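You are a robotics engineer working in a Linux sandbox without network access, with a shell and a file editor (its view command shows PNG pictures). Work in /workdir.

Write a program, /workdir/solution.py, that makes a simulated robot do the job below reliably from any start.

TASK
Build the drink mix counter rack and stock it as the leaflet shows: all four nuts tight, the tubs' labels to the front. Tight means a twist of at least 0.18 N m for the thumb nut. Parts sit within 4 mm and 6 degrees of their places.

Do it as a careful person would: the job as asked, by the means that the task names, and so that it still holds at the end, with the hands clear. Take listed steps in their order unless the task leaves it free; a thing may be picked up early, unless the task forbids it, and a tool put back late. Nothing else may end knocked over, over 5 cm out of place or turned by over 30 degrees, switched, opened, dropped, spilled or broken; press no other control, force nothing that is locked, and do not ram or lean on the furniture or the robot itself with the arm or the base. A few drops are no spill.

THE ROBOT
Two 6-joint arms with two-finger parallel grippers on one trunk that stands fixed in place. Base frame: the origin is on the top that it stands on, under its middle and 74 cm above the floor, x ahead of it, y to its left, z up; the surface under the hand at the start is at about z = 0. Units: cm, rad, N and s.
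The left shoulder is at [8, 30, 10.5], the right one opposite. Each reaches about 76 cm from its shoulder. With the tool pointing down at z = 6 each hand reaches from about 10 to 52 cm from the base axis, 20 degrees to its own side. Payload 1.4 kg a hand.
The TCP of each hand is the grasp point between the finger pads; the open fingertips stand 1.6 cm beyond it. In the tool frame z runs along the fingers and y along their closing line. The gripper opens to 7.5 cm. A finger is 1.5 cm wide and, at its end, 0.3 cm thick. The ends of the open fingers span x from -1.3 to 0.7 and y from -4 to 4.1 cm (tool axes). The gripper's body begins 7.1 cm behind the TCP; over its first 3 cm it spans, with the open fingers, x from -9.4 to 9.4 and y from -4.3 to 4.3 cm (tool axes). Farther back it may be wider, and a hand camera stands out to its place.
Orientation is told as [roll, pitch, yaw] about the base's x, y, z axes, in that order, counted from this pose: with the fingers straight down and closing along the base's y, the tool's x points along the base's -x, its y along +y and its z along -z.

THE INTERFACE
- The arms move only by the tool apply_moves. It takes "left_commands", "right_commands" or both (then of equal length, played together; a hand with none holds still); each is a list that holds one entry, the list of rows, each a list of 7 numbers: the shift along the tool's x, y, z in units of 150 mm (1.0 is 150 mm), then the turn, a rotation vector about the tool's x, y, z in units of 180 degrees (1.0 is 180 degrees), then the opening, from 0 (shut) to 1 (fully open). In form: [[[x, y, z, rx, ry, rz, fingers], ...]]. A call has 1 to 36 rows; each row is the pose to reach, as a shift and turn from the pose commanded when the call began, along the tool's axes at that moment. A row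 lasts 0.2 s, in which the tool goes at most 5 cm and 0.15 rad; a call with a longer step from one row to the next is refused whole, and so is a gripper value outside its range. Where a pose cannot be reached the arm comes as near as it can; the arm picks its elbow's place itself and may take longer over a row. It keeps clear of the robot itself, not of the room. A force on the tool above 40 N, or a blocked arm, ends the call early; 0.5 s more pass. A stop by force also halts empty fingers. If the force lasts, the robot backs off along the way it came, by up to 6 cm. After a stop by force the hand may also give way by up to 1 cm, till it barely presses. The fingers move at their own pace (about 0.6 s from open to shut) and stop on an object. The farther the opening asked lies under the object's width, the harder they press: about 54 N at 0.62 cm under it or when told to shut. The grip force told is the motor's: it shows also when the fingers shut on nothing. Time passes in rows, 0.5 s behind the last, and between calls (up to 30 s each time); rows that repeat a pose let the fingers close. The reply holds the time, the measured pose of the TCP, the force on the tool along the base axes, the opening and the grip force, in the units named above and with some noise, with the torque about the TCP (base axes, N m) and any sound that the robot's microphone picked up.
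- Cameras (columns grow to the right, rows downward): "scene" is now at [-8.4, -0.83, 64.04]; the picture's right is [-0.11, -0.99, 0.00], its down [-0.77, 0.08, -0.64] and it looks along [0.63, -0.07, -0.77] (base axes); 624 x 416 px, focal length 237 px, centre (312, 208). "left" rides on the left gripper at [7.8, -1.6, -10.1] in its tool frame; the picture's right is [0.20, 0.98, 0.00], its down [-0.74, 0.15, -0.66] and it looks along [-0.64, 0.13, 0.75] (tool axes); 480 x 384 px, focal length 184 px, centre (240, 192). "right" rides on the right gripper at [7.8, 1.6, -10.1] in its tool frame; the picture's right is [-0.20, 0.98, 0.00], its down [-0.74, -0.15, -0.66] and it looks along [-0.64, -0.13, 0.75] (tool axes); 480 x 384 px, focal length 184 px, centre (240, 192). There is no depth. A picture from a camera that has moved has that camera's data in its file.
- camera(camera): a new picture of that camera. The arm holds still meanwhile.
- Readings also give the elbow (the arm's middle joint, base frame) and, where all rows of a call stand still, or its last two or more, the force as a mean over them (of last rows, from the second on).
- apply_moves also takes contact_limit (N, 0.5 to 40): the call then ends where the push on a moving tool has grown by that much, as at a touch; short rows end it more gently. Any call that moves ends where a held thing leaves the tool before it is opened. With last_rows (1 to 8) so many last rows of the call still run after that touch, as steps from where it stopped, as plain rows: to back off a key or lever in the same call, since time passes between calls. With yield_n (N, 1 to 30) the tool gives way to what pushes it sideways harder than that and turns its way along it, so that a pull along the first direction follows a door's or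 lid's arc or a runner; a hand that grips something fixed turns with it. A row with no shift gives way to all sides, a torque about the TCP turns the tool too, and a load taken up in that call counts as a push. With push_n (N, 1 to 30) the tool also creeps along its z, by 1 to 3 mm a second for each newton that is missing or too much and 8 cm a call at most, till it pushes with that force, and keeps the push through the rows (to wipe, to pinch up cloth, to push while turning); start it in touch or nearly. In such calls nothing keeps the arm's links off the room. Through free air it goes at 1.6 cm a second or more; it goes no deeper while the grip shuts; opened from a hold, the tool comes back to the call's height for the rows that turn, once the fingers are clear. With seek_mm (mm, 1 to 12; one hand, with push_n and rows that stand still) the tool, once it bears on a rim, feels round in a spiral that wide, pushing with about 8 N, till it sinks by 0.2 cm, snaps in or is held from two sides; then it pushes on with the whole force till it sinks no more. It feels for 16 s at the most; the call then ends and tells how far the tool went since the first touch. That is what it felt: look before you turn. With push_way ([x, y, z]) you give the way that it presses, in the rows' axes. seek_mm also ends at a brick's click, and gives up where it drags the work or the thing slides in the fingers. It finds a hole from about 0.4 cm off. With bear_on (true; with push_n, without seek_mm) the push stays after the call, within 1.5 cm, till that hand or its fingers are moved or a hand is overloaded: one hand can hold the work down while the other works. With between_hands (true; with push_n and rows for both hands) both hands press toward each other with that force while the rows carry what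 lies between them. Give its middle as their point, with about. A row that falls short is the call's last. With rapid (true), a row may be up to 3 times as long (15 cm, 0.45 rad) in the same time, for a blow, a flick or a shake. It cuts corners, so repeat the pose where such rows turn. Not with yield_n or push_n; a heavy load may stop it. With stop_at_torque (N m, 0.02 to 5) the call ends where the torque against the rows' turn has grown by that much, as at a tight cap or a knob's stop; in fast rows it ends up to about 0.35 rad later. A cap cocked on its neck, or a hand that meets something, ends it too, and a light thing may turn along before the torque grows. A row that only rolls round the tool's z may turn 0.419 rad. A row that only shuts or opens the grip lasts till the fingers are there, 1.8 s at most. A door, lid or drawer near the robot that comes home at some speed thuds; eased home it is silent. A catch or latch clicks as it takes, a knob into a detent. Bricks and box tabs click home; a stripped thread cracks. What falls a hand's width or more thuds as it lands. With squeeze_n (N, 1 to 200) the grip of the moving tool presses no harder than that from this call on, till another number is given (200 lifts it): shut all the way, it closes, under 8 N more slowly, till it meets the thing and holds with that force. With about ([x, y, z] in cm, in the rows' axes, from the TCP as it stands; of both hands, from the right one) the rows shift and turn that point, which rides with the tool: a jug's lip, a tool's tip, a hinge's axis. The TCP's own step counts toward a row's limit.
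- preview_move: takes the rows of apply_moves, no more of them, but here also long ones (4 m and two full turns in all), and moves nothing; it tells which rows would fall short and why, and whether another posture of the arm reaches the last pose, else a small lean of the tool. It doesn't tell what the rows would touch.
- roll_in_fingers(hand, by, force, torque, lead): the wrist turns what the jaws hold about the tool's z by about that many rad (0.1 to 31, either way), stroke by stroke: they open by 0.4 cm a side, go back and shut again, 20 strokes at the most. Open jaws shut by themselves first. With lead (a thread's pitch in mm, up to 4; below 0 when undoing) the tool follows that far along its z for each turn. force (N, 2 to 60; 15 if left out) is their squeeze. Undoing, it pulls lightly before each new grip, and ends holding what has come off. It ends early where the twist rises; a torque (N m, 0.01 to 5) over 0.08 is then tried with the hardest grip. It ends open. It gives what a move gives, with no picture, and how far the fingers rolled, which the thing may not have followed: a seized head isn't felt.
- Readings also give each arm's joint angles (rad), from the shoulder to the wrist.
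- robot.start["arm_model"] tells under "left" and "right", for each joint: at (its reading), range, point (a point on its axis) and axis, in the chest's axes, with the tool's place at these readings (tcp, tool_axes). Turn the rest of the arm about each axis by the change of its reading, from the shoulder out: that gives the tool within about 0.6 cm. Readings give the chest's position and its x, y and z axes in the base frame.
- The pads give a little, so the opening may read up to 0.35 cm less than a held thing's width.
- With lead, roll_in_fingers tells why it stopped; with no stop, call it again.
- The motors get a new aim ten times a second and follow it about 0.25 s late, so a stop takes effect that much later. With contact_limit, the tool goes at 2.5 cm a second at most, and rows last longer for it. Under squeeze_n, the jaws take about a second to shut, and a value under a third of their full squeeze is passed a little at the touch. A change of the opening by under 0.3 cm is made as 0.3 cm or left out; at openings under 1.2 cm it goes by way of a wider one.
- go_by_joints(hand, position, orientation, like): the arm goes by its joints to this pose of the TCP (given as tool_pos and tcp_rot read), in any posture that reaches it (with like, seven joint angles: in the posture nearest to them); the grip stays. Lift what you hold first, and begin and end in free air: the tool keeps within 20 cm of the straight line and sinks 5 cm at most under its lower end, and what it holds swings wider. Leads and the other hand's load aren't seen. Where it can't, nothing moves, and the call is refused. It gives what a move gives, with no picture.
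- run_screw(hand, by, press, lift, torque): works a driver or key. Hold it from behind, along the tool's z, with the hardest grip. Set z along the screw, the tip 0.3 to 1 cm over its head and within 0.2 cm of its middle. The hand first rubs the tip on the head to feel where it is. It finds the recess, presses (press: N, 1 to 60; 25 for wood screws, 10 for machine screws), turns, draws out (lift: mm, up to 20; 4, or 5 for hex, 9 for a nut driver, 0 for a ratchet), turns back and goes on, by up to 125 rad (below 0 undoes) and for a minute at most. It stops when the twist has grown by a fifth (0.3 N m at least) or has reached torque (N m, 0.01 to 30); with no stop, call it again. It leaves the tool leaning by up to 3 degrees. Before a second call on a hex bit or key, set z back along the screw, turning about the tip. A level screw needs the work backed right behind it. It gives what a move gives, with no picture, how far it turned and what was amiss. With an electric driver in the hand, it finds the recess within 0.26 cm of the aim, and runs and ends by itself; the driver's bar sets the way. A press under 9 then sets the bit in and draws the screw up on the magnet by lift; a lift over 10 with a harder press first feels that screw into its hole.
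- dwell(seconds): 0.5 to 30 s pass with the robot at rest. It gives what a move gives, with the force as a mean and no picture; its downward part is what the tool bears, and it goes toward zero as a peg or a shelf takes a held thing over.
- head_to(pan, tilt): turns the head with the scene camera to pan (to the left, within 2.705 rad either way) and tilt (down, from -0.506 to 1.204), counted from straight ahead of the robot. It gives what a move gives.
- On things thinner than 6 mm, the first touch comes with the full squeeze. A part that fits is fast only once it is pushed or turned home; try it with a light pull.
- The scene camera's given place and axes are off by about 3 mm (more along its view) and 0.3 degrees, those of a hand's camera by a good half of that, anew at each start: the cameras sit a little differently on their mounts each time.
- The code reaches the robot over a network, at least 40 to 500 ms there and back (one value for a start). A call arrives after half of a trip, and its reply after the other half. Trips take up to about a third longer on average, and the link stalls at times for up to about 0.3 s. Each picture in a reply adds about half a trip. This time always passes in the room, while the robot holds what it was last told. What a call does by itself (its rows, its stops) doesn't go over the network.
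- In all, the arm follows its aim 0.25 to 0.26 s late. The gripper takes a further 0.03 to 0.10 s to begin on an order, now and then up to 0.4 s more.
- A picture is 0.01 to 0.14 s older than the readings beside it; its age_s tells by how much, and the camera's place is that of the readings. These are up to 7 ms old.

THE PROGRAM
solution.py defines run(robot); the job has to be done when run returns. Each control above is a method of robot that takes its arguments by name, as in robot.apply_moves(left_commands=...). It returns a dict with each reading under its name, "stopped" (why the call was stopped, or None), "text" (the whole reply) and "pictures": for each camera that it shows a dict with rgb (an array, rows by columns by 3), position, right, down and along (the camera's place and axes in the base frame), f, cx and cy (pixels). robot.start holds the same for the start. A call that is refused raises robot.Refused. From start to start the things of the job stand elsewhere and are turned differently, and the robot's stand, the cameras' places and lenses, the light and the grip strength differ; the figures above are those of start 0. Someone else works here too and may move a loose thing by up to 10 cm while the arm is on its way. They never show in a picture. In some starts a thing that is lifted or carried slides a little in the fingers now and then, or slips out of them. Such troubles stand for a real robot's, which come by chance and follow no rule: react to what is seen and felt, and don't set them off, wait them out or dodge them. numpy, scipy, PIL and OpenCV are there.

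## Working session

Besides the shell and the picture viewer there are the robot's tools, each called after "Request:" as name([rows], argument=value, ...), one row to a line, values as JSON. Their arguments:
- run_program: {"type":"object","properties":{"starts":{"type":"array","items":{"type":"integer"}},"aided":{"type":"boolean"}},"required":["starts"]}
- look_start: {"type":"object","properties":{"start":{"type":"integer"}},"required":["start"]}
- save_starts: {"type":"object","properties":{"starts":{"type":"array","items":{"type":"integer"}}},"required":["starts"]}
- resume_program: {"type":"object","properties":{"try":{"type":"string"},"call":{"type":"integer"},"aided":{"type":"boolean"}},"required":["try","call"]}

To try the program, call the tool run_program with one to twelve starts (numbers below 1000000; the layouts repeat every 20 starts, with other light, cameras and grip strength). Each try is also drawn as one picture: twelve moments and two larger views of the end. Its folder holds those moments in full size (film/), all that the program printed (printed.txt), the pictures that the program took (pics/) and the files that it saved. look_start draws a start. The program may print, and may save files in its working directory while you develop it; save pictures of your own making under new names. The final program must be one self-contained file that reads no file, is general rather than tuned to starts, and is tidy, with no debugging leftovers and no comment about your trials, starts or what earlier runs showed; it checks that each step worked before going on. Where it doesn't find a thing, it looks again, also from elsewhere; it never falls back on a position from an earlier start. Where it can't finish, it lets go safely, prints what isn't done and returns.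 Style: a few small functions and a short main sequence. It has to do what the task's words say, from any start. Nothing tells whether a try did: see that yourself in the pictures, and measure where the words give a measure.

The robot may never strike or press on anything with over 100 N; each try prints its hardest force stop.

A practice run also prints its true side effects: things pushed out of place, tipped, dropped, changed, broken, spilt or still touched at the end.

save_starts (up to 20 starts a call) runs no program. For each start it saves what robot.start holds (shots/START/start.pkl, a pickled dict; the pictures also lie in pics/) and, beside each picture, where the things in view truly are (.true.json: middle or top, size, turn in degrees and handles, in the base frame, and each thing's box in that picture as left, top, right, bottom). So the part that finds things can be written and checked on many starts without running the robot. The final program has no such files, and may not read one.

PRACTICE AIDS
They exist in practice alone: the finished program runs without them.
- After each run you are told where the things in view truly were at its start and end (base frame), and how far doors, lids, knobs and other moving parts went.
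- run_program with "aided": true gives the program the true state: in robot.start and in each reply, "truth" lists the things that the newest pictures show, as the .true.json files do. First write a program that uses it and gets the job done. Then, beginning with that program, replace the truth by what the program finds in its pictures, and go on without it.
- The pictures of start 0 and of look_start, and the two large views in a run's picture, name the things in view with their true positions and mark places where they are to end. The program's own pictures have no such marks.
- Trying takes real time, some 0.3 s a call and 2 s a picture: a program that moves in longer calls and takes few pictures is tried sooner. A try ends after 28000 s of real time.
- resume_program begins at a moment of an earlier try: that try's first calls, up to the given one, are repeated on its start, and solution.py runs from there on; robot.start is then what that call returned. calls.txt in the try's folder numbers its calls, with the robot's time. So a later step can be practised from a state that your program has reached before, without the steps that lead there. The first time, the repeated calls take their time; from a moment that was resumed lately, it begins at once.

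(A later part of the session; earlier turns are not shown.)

View /workdir/runs/055_start6005/film.png

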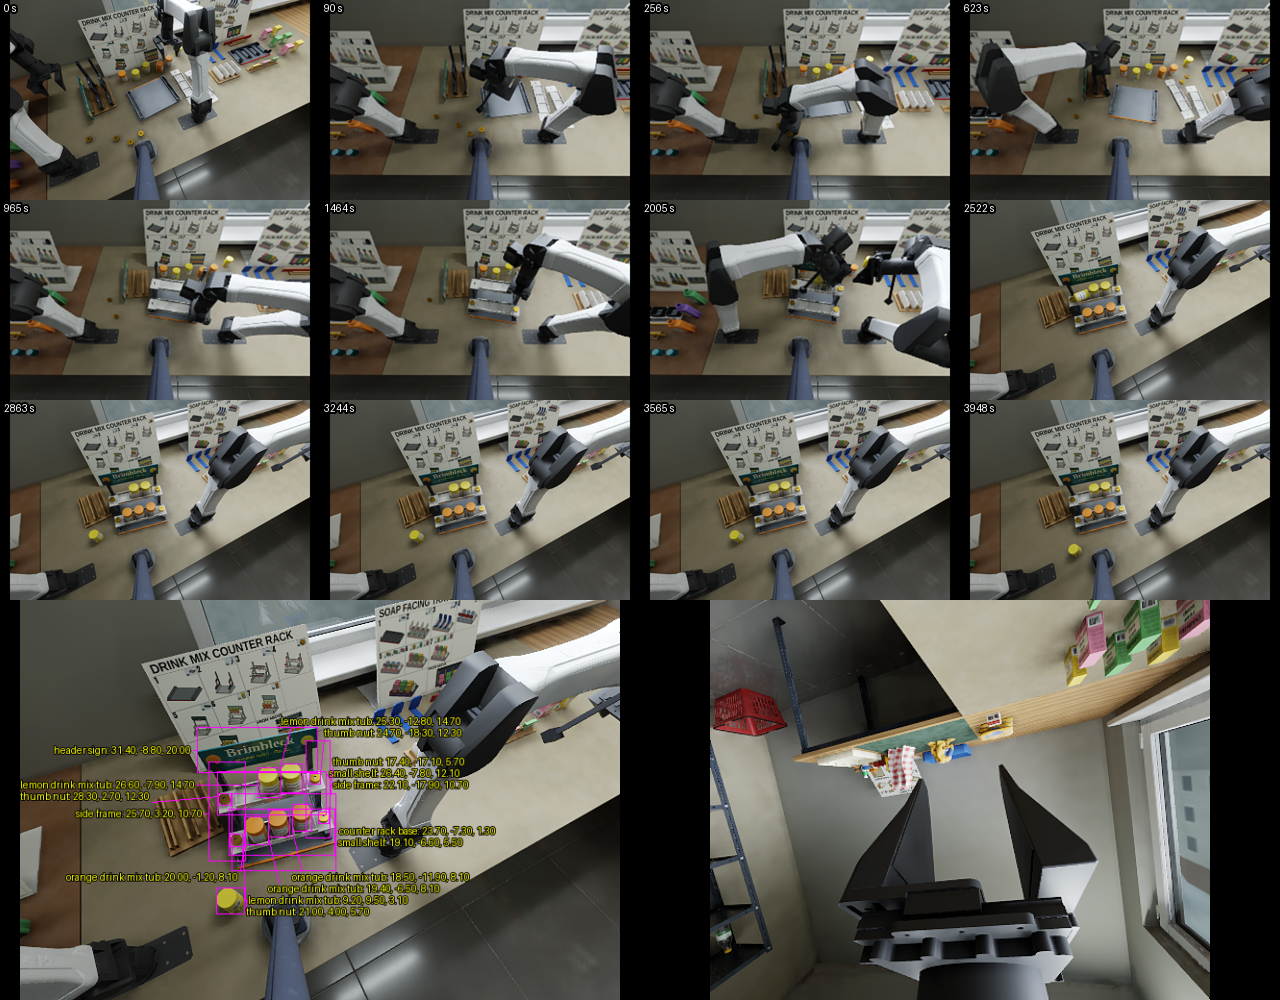

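```bash
cd /workdir && wc -l solution.py && diff -r src /tmp/src_055 && echo "src same as 055" && md5sum solution.py && ls runs/055_start6005 && cat runs/055_start6005/printed.txt | tail -60
```

```text
2792 solution.py
src same as 055
56af56474a15a3a4c2d6ad8aa5ac8427  solution.py
calls.txt
film
film.png
pics
printed.txt
solution.py
A trouble in set_base: the right hand was stopped: stopped in row 4 (right hand): the held thing left the tool; the commanded pose is now the measured one.
A trouble in fit_frame: the fingers do not get round the frame.
A trouble in fit_shelf: the shelf has been moved.
A trouble in stock: the tub does not sit right.
A trouble in check_rack: the tub is not at its place.
A trouble in check_rack: the tub has been moved.
A trouble in check_rack: neither hand can take the sign to its place.
A trouble in check_rack: the sign was not at its place.
A trouble in check_rack: the tub has been moved.
A trouble in check_rack: the tub has been moved.
A trouble in check_rack: the tub was not at its place.
A trouble in check_rack: the tub was not at its place.
A trouble in check_rack: the tub has been moved.
A trouble in check_rack: the tub was not at its place.
A trouble in check_rack: the tub has been moved.
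A trouble in check_rack: the tub has been moved.
A trouble in check_rack: the tub has been moved.
A trouble in check_rack: the left hand cannot reach that far.
A trouble in check_rack: the tub has been moved.
Stopped, as the tub has been moved. Not done: the last check.
```

```bash
cd /workdir && grep -n "open(\|pickle\|np.load\|imread\|imwrite\|truth\|start [0-9]\|trial\|DEBUG\|debug" solution.py | head -20; python -m pyflakes solution.py 2>/dev/null | head; wc -l src/*; cat src/k_main*
```

```text
   264 src/a_shapes.py
   381 src/b_belief.py
   371 src/c_arm.py
   276 src/d_world.py
   279 src/e_find.py
   507 src/f_handle.py
   240 src/g_steps.py
   185 src/h_build.py
   114 src/i_nuts.py
    61 src/j_tubs.py
   131 src/k_main.py
  2809 total


# ---------------------------------------------------------------- the job

POCKETS = list(itertools.product(STOCK, (0, 1, -1)))
SLACK = 1.15


def look_over(world, parts):
    """Measures these parts of the rack afresh, from both sides and from the head. Returns those that showed."""
    def shown_to(eye):
        return [part for part, sighting in world.study(world.view(eye), parts).items() if sighting.fits]

    front, middles, shown = -world.the("base").pose()[:3, 1], np.array([top_of(part).mean(0) for part in parts]), []
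    for part in parts:
        part.loosen(part.play)
        part.clues = 0.3 * part.clues
    for arm in world.arms:
        for ahead, up in ((2.5, 1), (1, 1.5)):
            go_and_see(world, world.work_with(arm), middles, 23, 4, ahead * front + [0, 0.8 * arm.sign, up])
            shown += shown_to(arm)
    world.park(arm)
    shown_to(world.head)
    return shown


def check_rack(world):
    """Looks over the rack, and sets the sign and the tubs right if they have shifted."""
    parts = world.all("sign") + world.all("tub")
    for _ in range(3):
        placed = [part for part in parts if part.placed]
        shown = look_over(world, placed)
        for part in placed:
            if part not in shown or not sits(world, part, SLACK):
                inspect(world, part)
            part.placed = sits(world, part, SLACK)
            log("   check", part, part.placed, offset(part, world.the("base").pose() @ part.seat) / spread(1, 1))
        if all(part.placed for part in parts):
            return
        if world.loose("sign"):
            fit_sign(world)
        for level, place in POCKETS:
            stock(world, level, place)
    raise Trouble("the sign or a tub does not stay at its place")


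def put_away(world, thing):
    """Sets a held part down on the table, at worst just as it hangs in the fingers; a frame or sign in the holder."""
    def way(height):
        return holder.pose() @ local @ shift(z=CHANNEL_TOP - PLATE + height)

    arm = thing.parent
    if thing.kind in LOOSE:
        spots, hanging = free_spots(world, thing, [arm]), resting(thing.shape, DOWN @ thing.mean)
        spots += [(planar(*spot[:2, 3], yaw_of(spot), height) @ hanging, cost + 6 + height)
                  for spot, cost in spots for height in (0, 0.8, 1.6)]
        move_on_table(world, best_plan(world, thing, spots))
    else:
        holder, local = vacant_slots(world, thing)[0]
        carry_over(world, arm, thing, lambda: way(0), 0)
        enter(world, arm, thing, way, (0, 0, 0), 1.8, 1.2)
        let_go(world, arm, thing, holder, PLAY_IN_SLOT[thing.kind])


def free_hands(world, keep=()):
    """Draws the hands clear of what they touch, and puts away what they hold, except for these kinds."""
    for arm in world.arms:
        held = next(iter(world.load(arm)), None)
        if held and not holds_it(arm, held):
            held.attach(None)
            held.missing = True
        if arm.opening == 0 and not world.load(arm):
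            arm.grip(arm.gap + 1)
        if world.clearance(arm, arm.q)[0] < 1:
            with contextlib.suppress(Trouble):
                arm.slide(shift(z=3) @ arm.pose(), 0.6) if world.load(arm) else back_off(world, arm)
    for thing in world.things:
        if isinstance(thing.parent, Arm) and thing.kind not in keep:
            put_away(world, thing)


def recover(world):
    """Clears up after a trouble, and finds what has been lost. At first, a frame or the sign stays in the hand."""
    free_hands(world, keep=() if world.troubles == 4 else ("frame", "sign"))
    for thing in world.things:
        if thing.missing and world.surveyed:
            find_again(world, thing)


def attempt(world, step, *arguments):
    """Does the step, and tries anew after a trouble. Returns None, or the last trouble if it never worked."""
    for troubles in (*range(8), *range(1, 8)):
        world.troubles = troubles
        try:
            if troubles:
                recover(world)
            step(world, *arguments)
            return None
        except Exception as trouble:
            last = trouble
            print(f"A trouble in {step.__name__}: {trouble}.")
            log("TROUBLE", step.__name__, trouble, "" if isinstance(trouble, Trouble) else traceback.format_exc())
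    return last


def withdraw(world):
    free_hands(world)
    for arm in world.arms:
        world.park(arm)


SIDES = {1: "right", -1: "left"}
JOB = {"clearing the view": [swing_aside], "finding the parts": [look_around], "setting the base": [set_base],
       **{f"the {name} frame": [fit_frame, side] for side, name in SIDES.items()},
       **{f"the {level} shelf": [fit_shelf, level] for level in STEPS},
       **{f"the {level} {name} nut": [fit_nut, side, level] for level in STEPS for side, name in SIDES.items()},
       "the sign": [fit_sign],
       **{f"{STOCK[level]} tub {k % 3 + 1}": [stock, level, place] for k, (level, place) in enumerate(POCKETS)},
       "the last check": [check_rack]}


def run(robot):
    world, steps = World(robot), list(JOB)
    expect_parts(world)
    while steps and not (trouble := attempt(world, *JOB[steps[0]])):
        steps.pop(0)
    if steps:
        print(f"Stopped, as {trouble}. Not done: {', '.join(steps)}.")
    world.surveyed = False
    if trouble := attempt(world, withdraw):
        print(f"The hands are not clear, as {trouble}.")
```

```bash
cd /workdir && sed -n '1150,1420p' runs/055_start6005/calls.txt | cut -c1-170 | awk 'NR%1==0' | head -280
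```

```text
1150 2195.6 s apply_moves
1151 2195.8 s camera
1152 2197.3 s apply_moves
1153 2202.1 s apply_moves
1154 2202.3 s camera
1155 2204.4 s apply_moves
1156 2204.6 s camera
1157 2207.0 s apply_moves
1158 2208.5 s apply_moves
1159 2210.0 s apply_moves
1160 2210.1 s camera
1161 2212.0 s apply_moves
1162 2212.1 s camera
1163 2218.1 s apply_moves
1164 2223.2 s apply_moves
1165 2224.4 s apply_moves
1166 2224.6 s camera
1167 2225.2 s camera
1168 2226.5 s apply_moves
1169 2227.4 s apply_moves
1170 2228.2 s apply_moves
1171 2229.7 s apply_moves
1172 2229.9 s camera
1173 2230.5 s camera
1174 2231.9 s apply_moves
1175 2232.8 s apply_moves
1176 2233.6 s apply_moves
1177 2233.8 s camera
1178 2234.4 s camera
1179 2235.5 s apply_moves
1180 2236.4 s apply_moves
1181 2237.2 s apply_moves
1182 2237.4 s camera
1183 2238.0 s camera
1184 2239.2 s apply_moves
1185 2241.1 s apply_moves
1186 2241.3 s camera
1187 2241.8 s camera
1188 2248.4 s apply_moves
1189 2254.3 s apply_moves
1190 2255.4 s apply_moves
1191 2260.0 s apply_moves
1192 2260.1 s camera
1193 2261.9 s apply_moves
1194 2262.0 s camera
1195 2264.4 s apply_moves
1196 2265.9 s apply_moves
1197 2267.3 s apply_moves
1198 2267.5 s camera
1199 2274.9 s apply_moves
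1200 2281.7 s apply_moves
1201 2281.9 s camera
1202 2286.7 s apply_moves
1203 2291.0 s apply_moves
1204 2292.2 s apply_moves
1205 2292.4 s camera
1206 2293.0 s camera
1207 2294.2 s apply_moves
1208 2295.1 s apply_moves
1209 2296.6 s apply_moves
1210 2296.7 s camera
1211 2297.3 s camera
1212 2299.2 s apply_moves
1213 2299.4 s camera
1214 2300.0 s camera
1215 2301.4 s apply_moves
1216 2303.2 s apply_moves
1217 2303.4 s camera
1218 2304.0 s camera
1219 2310.8 s apply_moves
1220 2316.9 s apply_moves
1221 2317.8 s apply_moves
1222 2324.2 s apply_moves
1223 2324.4 s camera
1224 2326.3 s apply_moves
1225 2326.5 s camera
1226 2328.8 s apply_moves
1227 2330.2 s apply_moves
1228 2331.7 s apply_moves
1229 2331.8 s camera
1230 2338.9 s apply_moves
1231 2343.7 s apply_moves
1232 2348.4 s apply_moves
1233 2348.5 s camera
1234 2354.8 s apply_moves
1235 2360.3 s apply_moves
1236 2361.5 s apply_moves
1237 2361.7 s camera
1238 2362.3 s camera
1239 2363.6 s apply_moves
1240 2364.4 s apply_moves
1241 2365.9 s apply_moves
1242 2366.0 s camera
1243 2366.7 s camera
1244 2368.0 s apply_moves
1245 2368.9 s apply_moves
1246 2369.7 s apply_moves
1247 2369.9 s camera
1248 2370.5 s camera
1249 2371.8 s apply_moves
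1250 2372.6 s apply_moves
1251 2373.5 s apply_moves
1252 2373.6 s camera
1253 2374.2 s camera
1254 2375.5 s apply_moves
1255 2376.4 s apply_moves
1256 2377.2 s apply_moves
1257 2377.4 s camera
1258 2378.0 s camera
1259 2379.3 s apply_moves
1260 2380.1 s apply_moves
1261 2381.1 s apply_moves
1262 2381.2 s camera
1263 2381.8 s camera
1264 2383.2 s apply_moves
1265 2384.1 s apply_moves
1266 2384.9 s apply_moves
1267 2385.1 s camera
1268 2385.7 s camera
1269 2387.0 s apply_moves
1270 2387.9 s apply_moves
1271 2388.8 s apply_moves
1272 2388.9 s camera
1273 2389.5 s camera
1274 2390.8 s apply_moves
1275 2391.6 s apply_moves
1276 2392.5 s apply_moves
1277 2392.7 s camera
1278 2393.4 s camera
1279 2395.4 s apply_moves
1280 2397.3 s apply_moves
1281 2397.4 s camera
1282 2398.1 s camera
1283 2405.0 s apply_moves
1284 2410.7 s apply_moves
1285 2413.2 s apply_moves
1286 2413.4 s camera
1287 2416.8 s apply_moves
1288 2417.0 s camera
1289 2422.5 s apply_moves
1290 2427.7 s apply_moves
1291 2432.9 s apply_moves
1292 2438.4 s apply_moves
1293 2438.5 s camera
1294 2443.1 s apply_moves
1295 2443.2 s camera
1296 2448.7 s apply_moves
1297 2453.4 s apply_moves
1298 2453.6 s camera
1299 2459.0 s apply_moves
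1300 2464.1 s apply_moves
1301 2464.2 s camera
1302 2469.7 s apply_moves
1303 2474.7 s apply_moves
1304 2480.7 s apply_moves
1305 2486.8 s apply_moves
1306 2486.9 s camera
1307 2493.0 s apply_moves
1308 2498.8 s apply_moves
1309 2502.9 s apply_moves
1310 2507.2 s apply_moves
1311 2507.3 s camera
1312 2510.5 s apply_moves
1313 2510.7 s camera
1314 2516.2 s apply_moves
1315 2520.5 s apply_moves
1316 2521.9 s head_to
1317 2522.1 s camera
1318 2529.0 s apply_moves
1319 2534.1 s apply_moves
1320 2534.2 s camera
1321 2537.5 s apply_moves
1322 2537.6 s camera
1323 2540.4 s apply_moves
1324 2540.5 s camera
1325 2546.2 s apply_moves
1326 2551.5 s apply_moves
1327 2556.1 s apply_moves
1328 2561.2 s apply_moves
1329 2561.3 s camera
1330 2564.0 s apply_moves
1331 2564.1 s camera
1332 2571.4 s apply_moves
1333 2571.6 s camera
1334 2577.0 s apply_moves
1335 2581.9 s apply_moves
1336 2582.0 s camera
1337 2592.1 s apply_moves
1338 2597.2 s apply_moves
1339 2598.0 s apply_moves
1340 2603.2 s apply_moves
1341 2608.2 s apply_moves
1342 2608.4 s camera
1343 2610.5 s apply_moves
1344 2610.6 s camera
1345 2612.4 s apply_moves
1346 2614.5 s apply_moves
1347 2616.0 s apply_moves
1348 2617.6 s apply_moves
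1349 2617.8 s camera
1350 2623.9 s apply_moves
1351 2628.4 s apply_moves
1352 2628.6 s camera
1353 2630.1 s apply_moves
1354 2631.4 s apply_moves
1355 2632.4 s apply_moves
1356 2634.5 s apply_moves
1357 2634.7 s camera
1358 2635.9 s apply_moves
1359 2641.1 s apply_moves
1360 2641.2 s camera
1361 2643.2 s apply_moves
1362 2643.4 s camera
1363 2645.8 s apply_moves
1364 2650.3 s apply_moves
1365 2650.4 s camera
1366 2654.6 s apply_moves
1367 2654.8 s camera
1368 2660.9 s apply_moves
1369 2666.4 s apply_moves
1370 2671.1 s apply_moves
1371 2675.9 s apply_moves
1372 2676.1 s camera
1373 2678.6 s apply_moves
1374 2678.8 s camera
1375 2683.7 s apply_moves
1376 2688.1 s apply_moves
1377 2688.3 s camera
1378 2695.2 s apply_moves
1379 2695.4 s camera
1380 2702.5 s apply_moves
1381 2708.5 s apply_moves
1382 2714.2 s apply_moves
1383 2714.4 s camera
1384 2720.0 s apply_moves
1385 2725.4 s apply_moves
1386 2732.2 s apply_moves
1387 2732.4 s camera
1388 2740.7 s apply_moves
1389 2746.0 s apply_moves
1390 2751.1 s apply_moves
1391 2751.3 s camera
1392 2754.4 s apply_moves
1393 2754.5 s camera
1394 2759.9 s apply_moves
1395 2765.0 s apply_moves
1396 2769.1 s apply_moves
1397 2773.6 s apply_moves
1398 2773.7 s camera
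1399 2777.0 s apply_moves
1400 2777.2 s camera
1401 2781.9 s apply_moves
1402 2786.2 s apply_moves
1403 2786.3 s camera
1404 2787.9 s apply_moves
1405 2792.5 s apply_moves
1406 2797.1 s apply_moves
1407 2797.3 s camera
1408 2806.5 s apply_moves
1409 2806.7 s camera
1410 2811.5 s apply_moves
1411 2816.0 s apply_moves
1412 2821.7 s apply_moves
1413 2826.6 s apply_moves
1414 2826.7 s camera
1415 2830.0 s apply_moves
1416 2830.1 s camera
1417 2835.7 s apply_moves
1418 2840.6 s apply_moves
1419 2845.1 s apply_moves
1420 2849.8 s apply_moves
```

```bash
cd /workdir && cat src/j_tubs.py src/g_steps.py
```

```text
# ---------------------------------------------------------------- the tubs

STOCK = {"upper": "lemon", "lower": "orange"}
IN_POCKET = spread((0.13, 0.13, 0.015), (0.2, 0.2, 1))


def pocket(world, level, place):
    """The pose of a tub that stands in that pocket with its label to the front."""
    shelf = across(*[stud(world, side, level)[:3, 3] for side in (-1, 1)])
    return shelf @ shift(place * POCKET, 0, SHELF_FLOOR)


def find_label(world, tub):
    """Looks at the tub's wall, if need be from several sides, till its turn is known well enough to plan by."""
    for facing in ((-0.9, 0, 0.4), (-0.3, 0.9, 0.4), (-0.3, -0.9, 0.4)):
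        if label_doubt(tub) > 25:
            look_at(world, tub, facing)


def watch_tub(world, arm, tub, goal):
    """Brings the other hand's camera to the front of the pocket, best where it sees the tub swing in the fingers."""
    front, closing = -goal[:3, 1], (goal @ inv(tub.mean))[:3, 1]
    along = closing * np.sign(closing @ (front - [0, arm.sign, 0]))
    watch(world, arm, carry(goal, np.r_[ring(2.2, 2), ring(2.2, 7)]), front + along + [0, 0, 1])


def centre_in_pocket(world, arm, tub, goal):
    """Moves the held tub, just clear of the floor, till it hangs straight over the middle of its pocket."""
    for _ in range(7):
        arm.settle(shift(z=0.15) @ goal() @ inv(tub.mean), 0.1)
        check_load(world, arm, tub)
        miss = offset(tub, goal())
        log("   floor", miss / spread(1, 1))
        if norm(miss[:3]) > 0.9 or norm(miss[:2]) < 0.12 and miss[2] < 0.3 and norm(miss[3:]) < 1.5 * DEG:
            break
    if norm(miss[:3]) > 0.6:
        raise Trouble(f"the {tub} does not go down into its pocket")


def stock(world, level, place):
    """Sets a tub of the right flavour into that pocket, with its label to the front."""
    def goal():
        return pocket(world, level, place)

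    def way(height):
        return shift(z=height + 1.4) @ goal()

    if (tub := world.at("tub", goal())) and tub.placed:
        return
    for tub in world.loose("tub"):
        find_label(world, tub)
    _, tub, arm, _, _ = pick(world, [t for t in world.loose("tub") if flavour(world, t) == STOCK[level]], [(goal(), 0)])
    if flavour(world, tub) != STOCK[level]:
        raise Trouble("the tub in the hand is of the other flavour")
    carry_over(world, arm, tub, lambda: way(0), 0)
    watch_tub(world, arm, tub, goal())
    enter(world, arm, tub, way, (0, 0, 0), 1.1, 0.7)
    centre_in_pocket(world, arm, tub, goal)
    leave(world, arm, tub, goal(), IN_POCKET)


# ---------------------------------------------------------------- the steps

def swing_aside(world):
    """Takes the arms out of the head's view, high over whatever stands on the table."""
    for arm in world.arms:
        if not arm.is_parked():
            arm.slide(arm.ahead(arm.bearing(arm.pose()[:3, 3]), 24, 22, 32 * DEG), 3)
            arm.travel(arm.solve([arm.ahead(arm.sign * 80 * DEG, 24, 24, 36 * DEG), arm.parked()])[0], 3.8)


def look_around(world):
    """Finds the parts, and calibrates both arms by them."""
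    for arm in world.arms:
        world.park(arm)
    missing, base = survey(world, [t for t in world.things if t.missing]), world.the("base")
    if base.lost or world.the("holder").lost:
        raise Trouble("the base or the frames are not to be found")
    colours = Colours(world, world.view(world.head))
    if colours.front_shows(base) < 0:
        base.put(None, base.pose() @ turn(z=np.pi), ON_TABLE)
    find_bounds(world, colours)
    for arm in world.arms:
        calibrate(world, arm)
    if missing and sweep(world, missing):
        raise Trouble("not all parts are to be found")
    for thing in sorted(world.things, key=lambda t: t.place()[1])[::-1]:
        if not thing.parent and not thing.confirmed:
            look_at(world, thing)
    world.surveyed = True


def stud_top(side, level):
    """In the base's frame."""
    y, z = STEPS[level]
    return np.array([side * SPAN, CHANNEL_Y + y, PLATE + z + STUD])


BASE_LEVERS = np.array([1, 1, 14])


def base_gaps(world, ways, without):
    """How near the base comes to anything at these (x, y, yaw)."""
    points = SHAPES["base"].middles[SHAPES["base"].middles[:, 2] < 1.2][::2]
    balls = np.array([carry(planar(*way), points) for way in ways])
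    return world.gaps(np.pad(balls, ((0, 0), (0, 0), (0, 1))), without)


def turning_room(world, sites, side, level):
    """For each site of the rack, through how many degrees a hand could turn the nut on that stud."""
    yaws = np.arange(-170, -5, 10) if level == "lower" else np.arange(-155, -20, 10)
    tools = np.array([touching(stud_top(side, level), 0, yaw, 0) for yaw in yaws])
    counts = []
    for arm in world.arms:
        Q, room = arm.solve(sites[:, None] @ tools)
        good = room > 0.04
        if good.any():
            good[good] = world.clearance(arm, Q[good], 3.4, world.things, bare=True, cap=1.0) > 0.35
        counts.append(good.reshape(len(sites), -1).sum(1))
    return 10 * np.max(counts, axis=0)


RACK_FILLING = Shape([[(-12.5, 12.5), (y - 2.8, y + 2.8), (PLATE, PLATE + z + 2)] for y, z in STEPS.values()]
                     + [[(-12.5, 12.5), (SLOT_Y, SLOT_Y + 0.5), (SLOT_BOTTOM, SLOT_BOTTOM + SIGN_HEIGHT)]], spacing=20)


@contextlib.contextmanager
def as_if_built(world, site):
    """Lets the planning take it that the built rack has this pose."""
    parts = world.all("base") + world.all("frame")
    before = [(part.parent, part.mean) for part in parts]
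    for part, local in zip(parts, [np.eye(4), *map(channel, (-1, 1))]):
        part.parent, part.mean = None, site @ local
    world.fixtures["rack"] = RACK_FILLING, site
    try:
        yield
    finally:
        del world.fixtures["rack"]
        for part, known in zip(parts, before):
            part.parent, part.mean = known


def choose_site(world):
    """Where the rack faces the robot, stands free, and has each stud, channel and slot within a hand's reach."""
    def leaves_sign_handy(k):
        with as_if_built(world, poses[k]):
            goals = [(poses[k] @ planar(0, SLOT_Y, angle, POST_TOP + 1.5), 0) for angle in (0, np.pi)]
            return best_plan(world, world.the("sign"), goals).cost < 3

    sites = grid(np.arange(15, 27, 1.0), np.arange(-9, 10, 1.5), np.array([-100, -90, -80]) * DEG)
    fixed = base_gaps(world, sites, [t for t in world.things if t.kind in ("base", "nut", "shelf")])
    sites, fixed = sites[fixed > 1], fixed[fixed > 1]
    if not len(sites):
        raise Trouble("there is no room to build the rack")
    poses = planar_each(*sites.T)
    turning = np.min([turning_room(world, shift(x=worse) @ poses, side, level)
                      for side in (-1, 1) for level, worse in zip(STEPS, (-0.8, 0.3))], axis=0)
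    holds = [touching((side * SPAN, 0, 13), 1.4, 90, pitch) for side in (-1, 1) for pitch in (30, 40)]
    reach = world.left.solve(poses[:, None] @ holds)[1].reshape(-1, 2, 2).max(2).min(1) / DEG
    spared = sum(base_gaps(world, sites, [t for t in world.things if t is not shelf]) > 3
                 for shelf in world.all("shelf"))
    merit = (np.minimum(turning / 8, 7.5) - 10 * (turning < 40) + np.minimum(reach, 6) - 10 * (reach < 1.5)
             + np.minimum(fixed, 3) + 2.5 * spared - 0.1 * abs(sites[:, 0] - 21) - 6 * abs(sites[:, 2] + np.pi / 2))
    best = np.argsort(-merit)[:(merit > merit.max() - 8).sum()]
    k = next(filter(leaves_sign_handy, best), best[0])
    log("   plan site", sites[k] / [1, 1, DEG], turning[k], reach[k].round(), fixed[k].round(1), list(best).index(k), leaves_sign_handy(k))
    return sites[k]


def base_way(world, base, site, detour=False):
    """Poses along a free way for sliding the base, with a random detour if asked. Nuts, and if need be shelves and
    tubs, are to be cleared off it."""
    start = np.r_[base.place()[:2], site[2] + wrap(yaw_of(base.pose()) - site[2])]
    nodes = between_rows(start, site, RANDOM.random(1000)) + RANDOM.normal(size=(1000, 3)) * [4, 5, 0.25]
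    for kinds in (["nut"], ["nut", "shelf"], ["nut", "shelf", "tub"]):
        gaps = functools.partial(base_gaps, world, without=[t for t in world.things if t.kind in kinds or t is base])
        if gaps([site])[0] > 0.8:
            stops = [start, *nodes[gaps(nodes) > 1.5][:int(detour)], site]
            legs = [WayFinder(a, b, BASE_LEVERS, gaps, 1.8).find(lambda: nodes) for a, b in itertools.pairwise(stops)]
            if all(leg is not None for leg in legs):
                return np.array([planar(*way) for leg in legs for a, b in itertools.pairwise(leg)
                                 for way in np.linspace(a, b, int(norm((b - a) * BASE_LEVERS)) + 2)[1:]])
    raise Trouble("there is no free way for the base")


def clear_way(world, base, way):
    """Sets aside what lies in the base's way, and what the rack would shut in. Nuts go to the arm that needs them."""
    swept = np.concatenate([carry(T, base.shape.points) for T in [*way[::2], way[-1]]])
    around = carry(way[-1], grid(range(-15, 16), range(-30, 13), [0]))
    kept_free = {"shelf": swept, "tub": swept, "nut": np.r_[swept, around]}

    def in_way(thing):
        distances = KDTree(kept_free[thing.kind][:, :2]).query(carry(thing.pose(), thing.shape.points)[:, :2])[0]
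        return distances.min() < (1.4 if thing.kind == "nut" else 0.8)

    def handy(thing, poses):
        with as_if_built(world, way[-1]):
            return taking_costs(world, thing, poses) < {"nut": 1.5, "shelf": 2.2, "tub": 9}[thing.kind]

    for thing in sorted((t for t in world.things if t.kind in kept_free), key=lambda t: t.place()[1]):
        if in_way(thing) or not handy(thing, [thing.pose()])[0]:
            ready = sum(nearer_arm(world, t.place()) is world.right and not in_way(t) for t in world.all("nut"))
            for user in world.arms[::-1] if thing.kind != "nut" or ready < 2 else world.arms:
                spots = free_spots(world, thing, [user], kept_free[thing.kind])
                good = list(itertools.compress(spots, handy(thing, [pose for pose, _ in spots]))) if spots else []
                plan = best_plan(world, thing, good)
                if plan.cost == np.inf and in_way(thing):
                    plan = best_plan(world, thing, spots)
                if plan.cost < np.inf:
                    break
            if plan.cost < np.inf or in_way(thing):
                move_on_table(world, plan if plan.cost < np.inf else pick(world, [thing], spots))


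def sliding_grasps(world, arm, base, way):
    """For each grasp of a channel: its merit, the grasp, which of the way's poses it reaches, and the arm's outlines,
    first over the base and then along the way. After troubles the merits vary."""
    gap, (holds, costs) = GRIPS["base"].most + RELEASE, unzip(grasps("base"))
    costs = costs + efforts(world, arm, base, [base.pose()], holds)[0] + RANDOM.exponential(world.troubles, len(costs))
    for grasp, cost in zip(holds, costs):
        if cost < np.inf:
            Q, room = arm.solve(np.r_[[base.pose()], way] @ grasp)
            good = (room[1:] > 0.12) & (abs(np.diff(Q, axis=0)).max(1) < 0.4)
            good &= world.clearance(arm, Q[1:], gap, [base], bare=True) > 0.8
            Q[0] = arm.solve(base.pose() @ grasp @ shift(z=-4 * (arm is world.right)))[0][0]
            yield -cost, grasp, good, arm.outlines(Q, arm.balls(Q, gap))


def plan_drag(world, base, way):
    """A grasp for each hand, one on either channel, and how many of the way's poses they reach together."""
    best = (-np.inf, 0, None)
    for left, right in itertools.product(*[list(sliding_grasps(world, arm, base, way)) for arm in world.arms]):
        (x, y), good = left[1][:2, 3] + right[1][:2, 3], left[2] & right[2]
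        merit = left[0] + right[0] - abs(y) / 6
        if abs(x) < 1 and merit + np.argmin(np.r_[good, False]) > best[0]:
            apart = arm_gaps(left[3], right[3]) > 1.6
            count = np.argmin(np.r_[good & apart[1:] & apart[0], False])
            best = max(best, (merit + count, count, (left[1], right[1])), key=lambda option: option[0])
    return best[1:]


def pulling(tool, lag):
    """The command under which the soft arm keeps this tool pose while its tip is held back by that much."""
    at = shift(*tool[:3, 3])
    return shift(*lag) @ shift(z=0.2 * norm(lag)) @ at @ turn(*np.cross(lag, [0, 0, 1]) / 26) @ inv(at) @ tool


def drag(world, base, way):
    """Slides the heavy base with both hands, as far along the way as one grip allows."""
    count, holds = plan_drag(world, base, way)
    if count < min(3, len(way)):
        raise Trouble("the hands cannot slide the base on")
    world.park(world.right)
    for arm, grasp in zip(world.arms, holds):
        close_in(world, arm, base, grasp)
    holds, lags = inv(base.pose()) @ [arm.pose() for arm in world.arms], np.zeros((2, 3))
    for k, goal in enumerate([*way[1:count:2], *[way[count - 1]] * 8]):
        aims = {arm: arm.solve(pulling(goal @ hold, lag), arm.q)[0] for arm, hold, lag in zip(world.arms, holds, lags)}
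        stopped = move(aims)
        places = np.array([arm.pose()[:3, 3] for arm in world.arms])
        misses = ((goal @ holds)[:, :3, 3] - places) * [1, 1, 0]
        held = all(holds_it(arm, base) for arm in world.arms)
        if stopped or not held or abs(misses).max() > 6 or 2 * k >= count and abs(misses).max() < 0.3:
            break
        across = (places[0] - places[1]) / norm(places[0] - places[1])
        lags += misses
        lags -= np.outer([0.5, -0.5], across) * ((lags[0] - lags[1]) @ across)
        lags /= max(1, norm(lags, axis=1).max() / 7)
    now, then = places[0] - places[1], holds[0, :3, 3] - holds[1, :3, 3]
    reached = planar(*places.mean(0)[:2], np.arctan2(now[1], now[0]) - np.arctan2(then[1], then[0]))
    move({arm: [arm.q] for arm in world.arms})
    base.put(None, reached @ shift(*-holds[:, :2, 3].mean(0)), ON_TABLE * 1.5)
    for arm in world.arms:
        arm.grip(GRIPS["base"].most + RELEASE)
    for arm in world.arms:
        back_off(world, arm)
    if not shows(world, world.right, base):
        find_again(world, base)


def set_base(world):
    """Slides the base to where the rack can be built."""
    def rest_of(way):
        count = plan_drag(world, base, way)[0]
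        return norm(to_twist(inv(way[-1]) @ way[count - 1])[[0, 1, 5]] * BASE_LEVERS) if count > 2 else np.inf

    base = world.the("base")
    site = choose_site(world)
    for drags in range(10):
        if norm(base.place()[:2] - site[:2]) < 0.7 + 0.1 * drags and abs(wrap(yaw_of(base.pose()) - site[2])) < 4 * DEG:
            base.placed = True
            return
        way = base_way(world, base, site)
        clear_way(world, base, way)
        if plan_drag(world, base, way)[0] < min(10, len(way)):
            way = min([way, *[base_way(world, base, site, True) for _ in range(12)]], key=rest_of)
            clear_way(world, base, way)
        drag(world, base, way)
    raise Trouble("the base does not get to its place")
```

```bash
cd /workdir && cat src/e_find.py
```

```text
# ---------------------------------------------------------------- finding the parts

def grid(*axes):
    return np.array(list(itertools.product(*axes)), float)


def ring(radius, z, count=8):
    return np.array([(radius * np.cos(a), radius * np.sin(a), z) for a in np.arange(count) * 2 * np.pi / count])


# Ranges of log(red / green), log(blue / green) and log(green), each counted from the table's.
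TINTS = {"grey": ((-0.2, -0.03), (0.07, 0.4), (-0.15, 0.9)), "dark": ((-0.3, 0), (0.05, 0.45), (-3, -0.1)),
         "white": ((-0.12, 0.03), (0.04, 0.3), (0.2, 1.2)), "teal": ((-2, -0.2), (-0.1, 0.4), (-1.5, 0.3)),
         "brass": ((0.02, 0.4), (-3, -0.35), (-1.3, 0.8)), "citrus": ((-0.15, 0.9), (-3, -0.25), (-1.2, 1))}
IN_HOLDER = [("frame", shift(5.2, 0, PLATE)), ("frame", shift(0, 0, PLATE)),
             ("sign", planar(-5.2, 0, np.pi / 2, PLATE))]
PLAY_IN_SLOT = {"frame": spread((0.1, 0.15, 0.03), (0.2, 1.2, 0.5)), "sign": spread((0.4, 0.1, 0.03), (2, 0.2, 0.4))}
# For each kind: a tint, points that show it, and their weight. Points of negative weight must not show it.
# A round part is taken to have its -y toward the camera.
PATCHES = {
    "base": [("grey", grid((-8, -4, 0, 4, 8), (-8, -4, 0, 4, 8.5), [PLATE]), 0.6),
             ("dark", grid((-SPAN, SPAN), range(-7, 9, 3), [1.8]), 0.4),
             ("grey", grid((-8, -4, 0, 4, 8), (-11.5, 12), [PLATE]), -0.3)],
    "holder": [("teal", grid([-5.2], range(-11, 12, 2), (3.5, 7.5)), 0.5),
               ("dark", np.r_[grid((0, 5.2), [7.6], range(4, 20, 3)), grid((0, 5.2), range(-7, 8, 3), [3])], 0.5)],
    "shelf": [("white", grid(np.linspace(-11.7, 11.7, 9), (-1.7, 0, 1.7), [0.6]), 1),
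              ("white", np.r_[grid((-10.5, 0, 10.5), (-4, 4), [0.4]), grid((-14, 14), (-2, 0, 2), [0.4])], -0.7)],
    "tub": [("citrus", grid((-1.3, 0, 1.3), [-1.9], (4.8, 5.3, 5.8)), 0.7), ("citrus", ring(1.3, TUB_HEIGHT), 0.3),
            ("citrus", grid((-3.2, 3.2), (-1, 1), (4, 6)), -0.5)],
    "nut": [("brass", ring(0.8, 1.3), 1), ("brass", ring(2.4, 1), -0.8)],
    "frame": [("dark", np.r_[grid([0], range(-7, 9, 3), [0.9]), grid([0], [7.6], range(3, 19, 3)),
                             grid([0], [0.2], (3, 6, 9)), [(0, -7, 2.7), (0, -3, 2.7), (0, 4, 9.3)]], 1),
              ("dark", np.r_[grid([0], [4], (4, 6, 13, 17)), grid([0], (-4, 10.5), (7, 10))], -0.5)],
}
LOOSE = {"base": 1, "holder": 1, "shelf": 2, "tub": 6, "nut": 4}
FARTHEST = {"base": 50, "holder": 56, "shelf": 52, "tub": 66, "nut": 54, "frame": 60, "sign": 60}
CONVINCING = {"base": 1.1, "holder": 1.25, "shelf": 1.05, "tub": 1.25, "nut": 1.6, "frame": 1.25}
TABLE = grid(np.arange(-3, 71, 0.6), np.arange(-60, 58, 0.6), [0])


class Colours:
    """A view's colours, counted from those of the table, and where the arms hide it. Known parts have no tint."""

    def __init__(self, world, view, known=()):
        self.view, self.to_camera = view, inv(view.owner.camera_pose())
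        hulls = [carry(self.to_camera @ thing.pose(), thing.shape.middles) for thing in known]
        self.unexplained = view.open_part([hull for hull in hulls if hull[:, 2].min() > 3], 3)
        arms = np.uint8(~view.free)
        for ball in world.balls_in(view):
            centre = carry(self.to_camera, ball[:3])
            if centre[2] > ball[3]:
                cv2.circle(arms, np.int32(view.project(centre)), int(view.focal * ball[3] / centre[2]), 1, -1)
        self.free = arms == 0
        red, green, blue = np.log(view.smooth + 6).transpose(2, 0, 1)
        self.logs = np.dstack([red - green, blue - green, green])
        values, shown = self.at(self.logs, grid(range(0, 52), range(-40, 40), [0]))
        if shown.any():
            self.logs -= np.median(values[shown], axis=0)
        self.glint = (view.smooth[..., :2].min(2) > 235) & (blue < green - 0.04) & (self.logs[..., 2] > 0.15)
        self.logs[..., 2] += 0.2 * (view.smooth.min(2) > 250)

    def at(self, image, points):
        """The image's values at these points of the room, and which of them show."""
        points = carry(self.to_camera, points)
        index = self.view.index(self.view.project(points))
        return image[index], self.free[index] & (points[..., 2] > 3)

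    def tint(self, name):
        low, high = np.array(TINTS[name]).T
        tinted = ((self.logs > low) & (self.logs < high)).all(2) | self.glint & (name == "brass")
        return cv2.GaussianBlur(np.float32(tinted & self.unexplained), (0, 0), 0.7)

    def outline_fits(self, shape, poses):
        """From 0 to 1: how well the shape's edges lie on the picture's at each of these poses."""
        poses, fits = self.to_camera @ poses, np.zeros(len(poses))
        eyes = -np.einsum("nij,ni->nj", poses[:, :3, :3], poses[:, :3, 3])
        sides = np.round(1.5 * eyes / norm(eyes, axis=1, keepdims=True)) @ (1, 5, 25)
        for group in (sides == side for side in np.unique(sides)):
            eye = eyes[group].mean(0)
            middles, halves = shape.edges(eye)
            some = RANDOM.permutation(np.flatnonzero(~shape.hides(eye, middles)))[:80]
            points, ends = (carry_each(poses[group], p[some]) for p in (middles, middles + halves))
            pixels = self.view.project(points)
            cap = self.view.focal * (0.5 if shape.round else 1) / norm(points, axis=2)
            fits[group] = 1 - self.view.mismatch(pixels, self.view.project(ends) - pixels, cap + 1)
        return fits

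    def poses_to_try(self, thing, places, rest):
        if thing.shape.round and abs(rest[2, 2]) > 0.99:
            x, y, _ = (self.view.owner.camera_pose()[:3, 3] - places).T
            yaws = np.arctan2(x, -y)
        else:
            if thing.kind != "nut":
                places = places[np.unique(np.round(places / 1.3), axis=0, return_index=True)[1]]
            yaws = np.arange(0, 180 if thing.kind in ("base", "shelf") else 360, 15 if thing.shape.round else 7.5) * DEG
            places, yaws = np.repeat(places, len(yaws), 0), np.tile(yaws, len(places))
        poses = planar_each(*places.T[:2], yaws) @ resting(thing.shape, rest)
        poses[:, 2, 3] += places[:, 2]
        return poses

    def likely_poses(self, thing, places, rest):
        """The poses at these places that suit the part best by colour and outline, with their colour's score."""
        poses, scores = self.poses_to_try(thing, places, rest), 0
        for name, points, weight in PATCHES[thing.kind]:
            values, shown = self.at(self.tint(name), carry_each(poses, points))
            scores += weight * np.where(shown, values, 0.3).mean(1)
        best = np.argsort(-scores)[:min(8000, (scores > 0.3).sum())]
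        poses, scores = poses[best], scores[best]
        merits, marks = scores + 1.5 * self.outline_fits(thing.shape, poses), carry_each(poses, grid([0], [0], (0, 5)))
        for _ in range(10 if upright(rest) else 5):
            if merits.any():
                best = merits.argmax()
                yield poses[best], scores[best]
                merits[norm(marks - marks[best], axis=2).max(1) < 2.5] = 0

    def front_shows(self, base):
        """Above zero if the orange edge lies where the base's front is taken to be."""
        redness = []
        for side in (-1, 1):
            points = grid(range(-11, 12), side * np.arange(9.1, 10, 0.2), [0.7]).reshape(23, -1, 3)
            values, shown = self.at(self.logs[..., 0] - 0.3 * self.logs[..., 1], carry(base.pose(), points))
            redness.append(np.median(np.where(shown, values, 0.1).max(1)))
        return redness[0] - redness[1]


def free_places(world, thing, within, anyhow):
    """Where the part may lie: on the table, or if it may have fallen anyhow, on the other parts' floors too."""
    others = [t for t in world.things if not t.lost and not t.rides_on(thing)]
    floors = [carry(t.pose(), grid(*map(np.arange, t.shape.low[0, :2], t.shape.high[0, :2], (0.6, 0.6)),
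                                   set(t.shape.high[:2, 2])))
              for t in others if anyhow and t.kind in ("base", "holder", "shelf")]
    places = np.concatenate([TABLE, *floors])
    places = places[norm(places[:, :2] - thing.place()[:2], axis=1) < within]
    places = places[places[:, 0] < FARTHEST[thing.kind] + 12 * anyhow]
    places = places[(world.right_end - 6 < places[:, 1]) & (places[:, 1] < world.left_end + 6)]
    for place in thing.ruled_out:
        places = places[norm(places[:, :2] - place[:2], axis=1) > 2]
    for other in others:
        places = places[other.shape.distance(carry(inv(other.pose()), places + [0, 0, 1])) > 0.9]
    if "leaflet" in world.fixtures:
        x, y, _ = (places - world.fixtures["leaflet"][1][:3, 3]).T
        places = places[(x < 1.5) | (abs(y) > 21)]
    return places


def is_apart(world, thing):
    """Whether the part lies clear of the others of its kind."""
    core = carry(thing.pose(), (thing.shape.points + thing.shape.centre) / 2)
    others = [t for t in world.all(thing.kind) if t is not thing and not t.lost]
    return all(t.shape.distance(carry(inv(t.pose()), core)).min() > 0.2 for t in others)


def search(world, view, thing, within=np.inf, needed=FITS, anyhow=False):
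    """Tells if a loose part is found at most that far from its last place. With anyhow, it may have fallen."""
    places = free_places(world, thing, within, anyhow)
    rests = RESTS[thing.kind] + LEANING.get(thing.kind, []) if anyhow else RESTS[thing.kind][:1]
    alike = ("nut", "tub", "holder") if thing.kind == "nut" else ("nut", "tub")
    known = [t for t in world.things if anyhow and t.kind in alike and t is not thing and not t.lost]
    colours, sight, belief = Colours(world, view, known), world.sight(view), world.belief
    group, last = [t for t in world.things if t.rides_on(thing)], thing.pose()
    before, results = (belief.means(), belief.cov.copy(), thing.parent, thing.missing), []
    for guess, score in [found for rest in rests if len(places) for found in colours.likely_poses(thing, places, rest)]:
        if results and score < max(results)[0] - 1.1 - 2 * anyhow:
            continue
        if thing.kind == "base" and guess[:2, 0] @ last[:2, 0] < 0:
            guess = guess @ turn(z=np.pi)
        thing.put(None, guess, ON_TABLE * [2, 2, 1, 1, 1, 2.5] if flat(guess) else TUMBLED)
        thing.missing = False
        if not flat(guess):
            thing.rest_on(carry(guess, thing.shape.middles)[:, 2].min())
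        seen = fit(belief, sight, group, needed).get(thing)
        merit = score + seen.quality + anyhow * seen.evidence() if seen and seen.fits and seen.count > 25 else 0
        if merit > CONVINCING[thing.kind] + 0.2 * anyhow and is_apart(world, thing):
            merit += 0.05 * (abs(lean_of(guess) - lean_of(last)) < 0.3) if thing.shape.round else 0.25 * upright(guess)
            merit -= 0.01 * anyhow * norm(guess[:2, 3] - last[:2, 3])
            results.append((merit, len(results), belief.means(), belief.cov))
        belief.set_means(before[0])
        belief.cov, thing.parent, thing.missing = before[1].copy(), *before[2:]
    if results:
        *_, means, belief.cov = max(results)
        belief.set_means(means)
        back = inv(thing.mean) @ last
        if thing.shape.round:
            thing.mean = thing.mean @ turn(z=np.arctan2(back[1, 0] - back[0, 1], back[0, 0] + back[1, 1]))
        thing.parent, thing.missing, thing.placed, thing.confirmed, thing.clues = None, False, False, False, 0.0
        thing.play, thing.hues = ON_TABLE if flat(thing.pose()) else TUMBLED, []
        if thing.kind == "tub":
            read_hue(world, view, thing)
    return bool(results)


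def survey(world, things, anyhow=False):
    """Searches for these parts with the scene camera, also turning the head. Returns those not found."""
    pan, tilt = world.robot.start["head pan, tilt"] + RANDOM.normal(size=2) * 0.1 * (world.troubles > 0)
    for more_pan, more_tilt in ((0, 0), (-0.4, -0.1), (0.4, 0)):
        world.robot.head_to(pan=pan + more_pan, tilt=min(tilt + more_tilt, 1.2))
        view = world.view(world.head)
        world.study(view)
        things = [thing for thing in things if not search(world, view, thing, anyhow=anyhow)]
        if not things:
            break
    return things


def expect_parts(world):
    """Enters the parts of the job, all still missing."""
    for kind, count in LOOSE.items():
        for _ in range(count):
            world.add(kind, np.eye(4))
    for kind, local in IN_HOLDER:
        world.add(kind, local, PLAY_IN_SLOT[kind], world.the("holder")).missing = False


def find_bounds(world, colours):
    """Marks the leaflet that leans behind the tubs, and the neighbours' things on either side, as being in the way."""
    places = np.array([t.place() for t in world.things if not t.lost])
    world.right_end, world.left_end = places[:, 1].min() - 7, max(41, places[:, 1].max() + 7)
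    xs, middle = np.arange(44, 62, 0.5), world.the("base").place()[1] + 3
    strip = grid(xs, middle + np.arange(-18, 19), [0]).reshape(len(xs), -1, 3)
    paleness = colours.at(colours.logs[..., 1:3].sum(2), strip)[0]
    foot = xs[np.median(paleness[3:] - paleness[:-3], axis=1).argmax()]
    world.fixtures["leaflet"] = LEAFLET, shift(foot - 1, middle) @ turn(y=22 * DEG)
    world.fence(world.right_end, world.left_end)


# A tub's wall by bearing from the middle of its label and by height, and where that wall is printed white.
BEARING, HEIGHT = np.meshgrid(np.arange(0.5, 360), np.arange(0.9, 4.2, 0.2))
WALL = np.dstack([2.1 * np.sin(BEARING * DEG), -2.1 * np.cos(BEARING * DEG), HEIGHT])
WHITE = (abs(BEARING - 180) > 129) | (abs(BEARING - 123.5) < 35.5) & (abs(HEIGHT - 2.53) < 1.33)


def read_label(world, view, tub):
    """Adds to the tub's clues how badly each of its turns explains the picture, and turns it to the best."""
    T, camera = tub.pose(), view.owner.camera_pose()
    points, outward = carry(T, WALL), (WALL * [1, 1, 0] / 2.1) @ T[:3, :3].T
    rays = camera[:3, 3] - points
    distance, pixels = norm(rays, axis=2), view.project(carry(inv(camera), points))
    facing = (rays * outward).sum(2) / distance
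    shown = (facing > 0.2) & view.free[view.index(pixels)]
    if shown.sum() < 200 or distance.mean() > 40:
        return
    shown[shown] = ~hidden(camera[:3, 3], (points + 0.15 * outward)[shown], world.solids(), world.balls_in(view))
    rgb = cv2.remap(np.float32(view.rgb), np.float32(pixels), None, cv2.INTER_LINEAR) + 5
    white = np.clip((rgb[..., 2] / rgb[..., :2].max(2) - 0.35) / 0.5, 0, 1)
    against = shown * facing * np.minimum(1, 22 / distance) ** 3 * (1 - 2 * white)
    tub.clues = tub.clues + np.fft.irfft(np.fft.rfft(against) * np.fft.rfft(WHITE).conj()).mean(0)
    best = int(gaussian_filter1d(tub.clues, 2, mode="wrap").argmin())
    tub.mean, tub.clues = tub.mean @ turn(z=best * DEG), np.roll(tub.clues - tub.clues[best], -best)


def label_doubt(tub):
    """By how many degrees the tub's turn may be off."""
    return abs(np.arange(-180, 180))[np.roll(tub.clues * np.ones(360), 180) < 0.6].max()


IN_TUB = np.concatenate([ring(1.6, z, 16) for z in np.arange(0.8, 6, 0.5)])


def read_hue(world, view, tub):
    """Notes how red the tub's strongly coloured spots are in the picture: 0 for yellow, 1 for red."""
    camera, points = view.owner.camera_pose(), carry(tub.pose(), IN_TUB)
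    index = view.index(view.project(carry(inv(camera), points)))
    shown = view.free[index] & ~hidden(camera[:3, 3], points, world.solids([tub]), world.balls_in(view))
    red, green, blue = view.smooth[index].T + 5
    strong = shown & (blue < 0.55 * red) & (red > 30)
    if strong.sum() > 15:
        tub.hues.append(np.median((red - green)[strong] / (red - blue)[strong]))


def hue(tub):
    return np.median(tub.hues or 0.25)


def flavour(world, tub):
    """The yellower half of the tubs is lemon."""
    tubs = sorted(world.all("tub"), key=hue)
    return "lemon" if tubs.index(tub) < len(tubs) / 2 else "orange"
```

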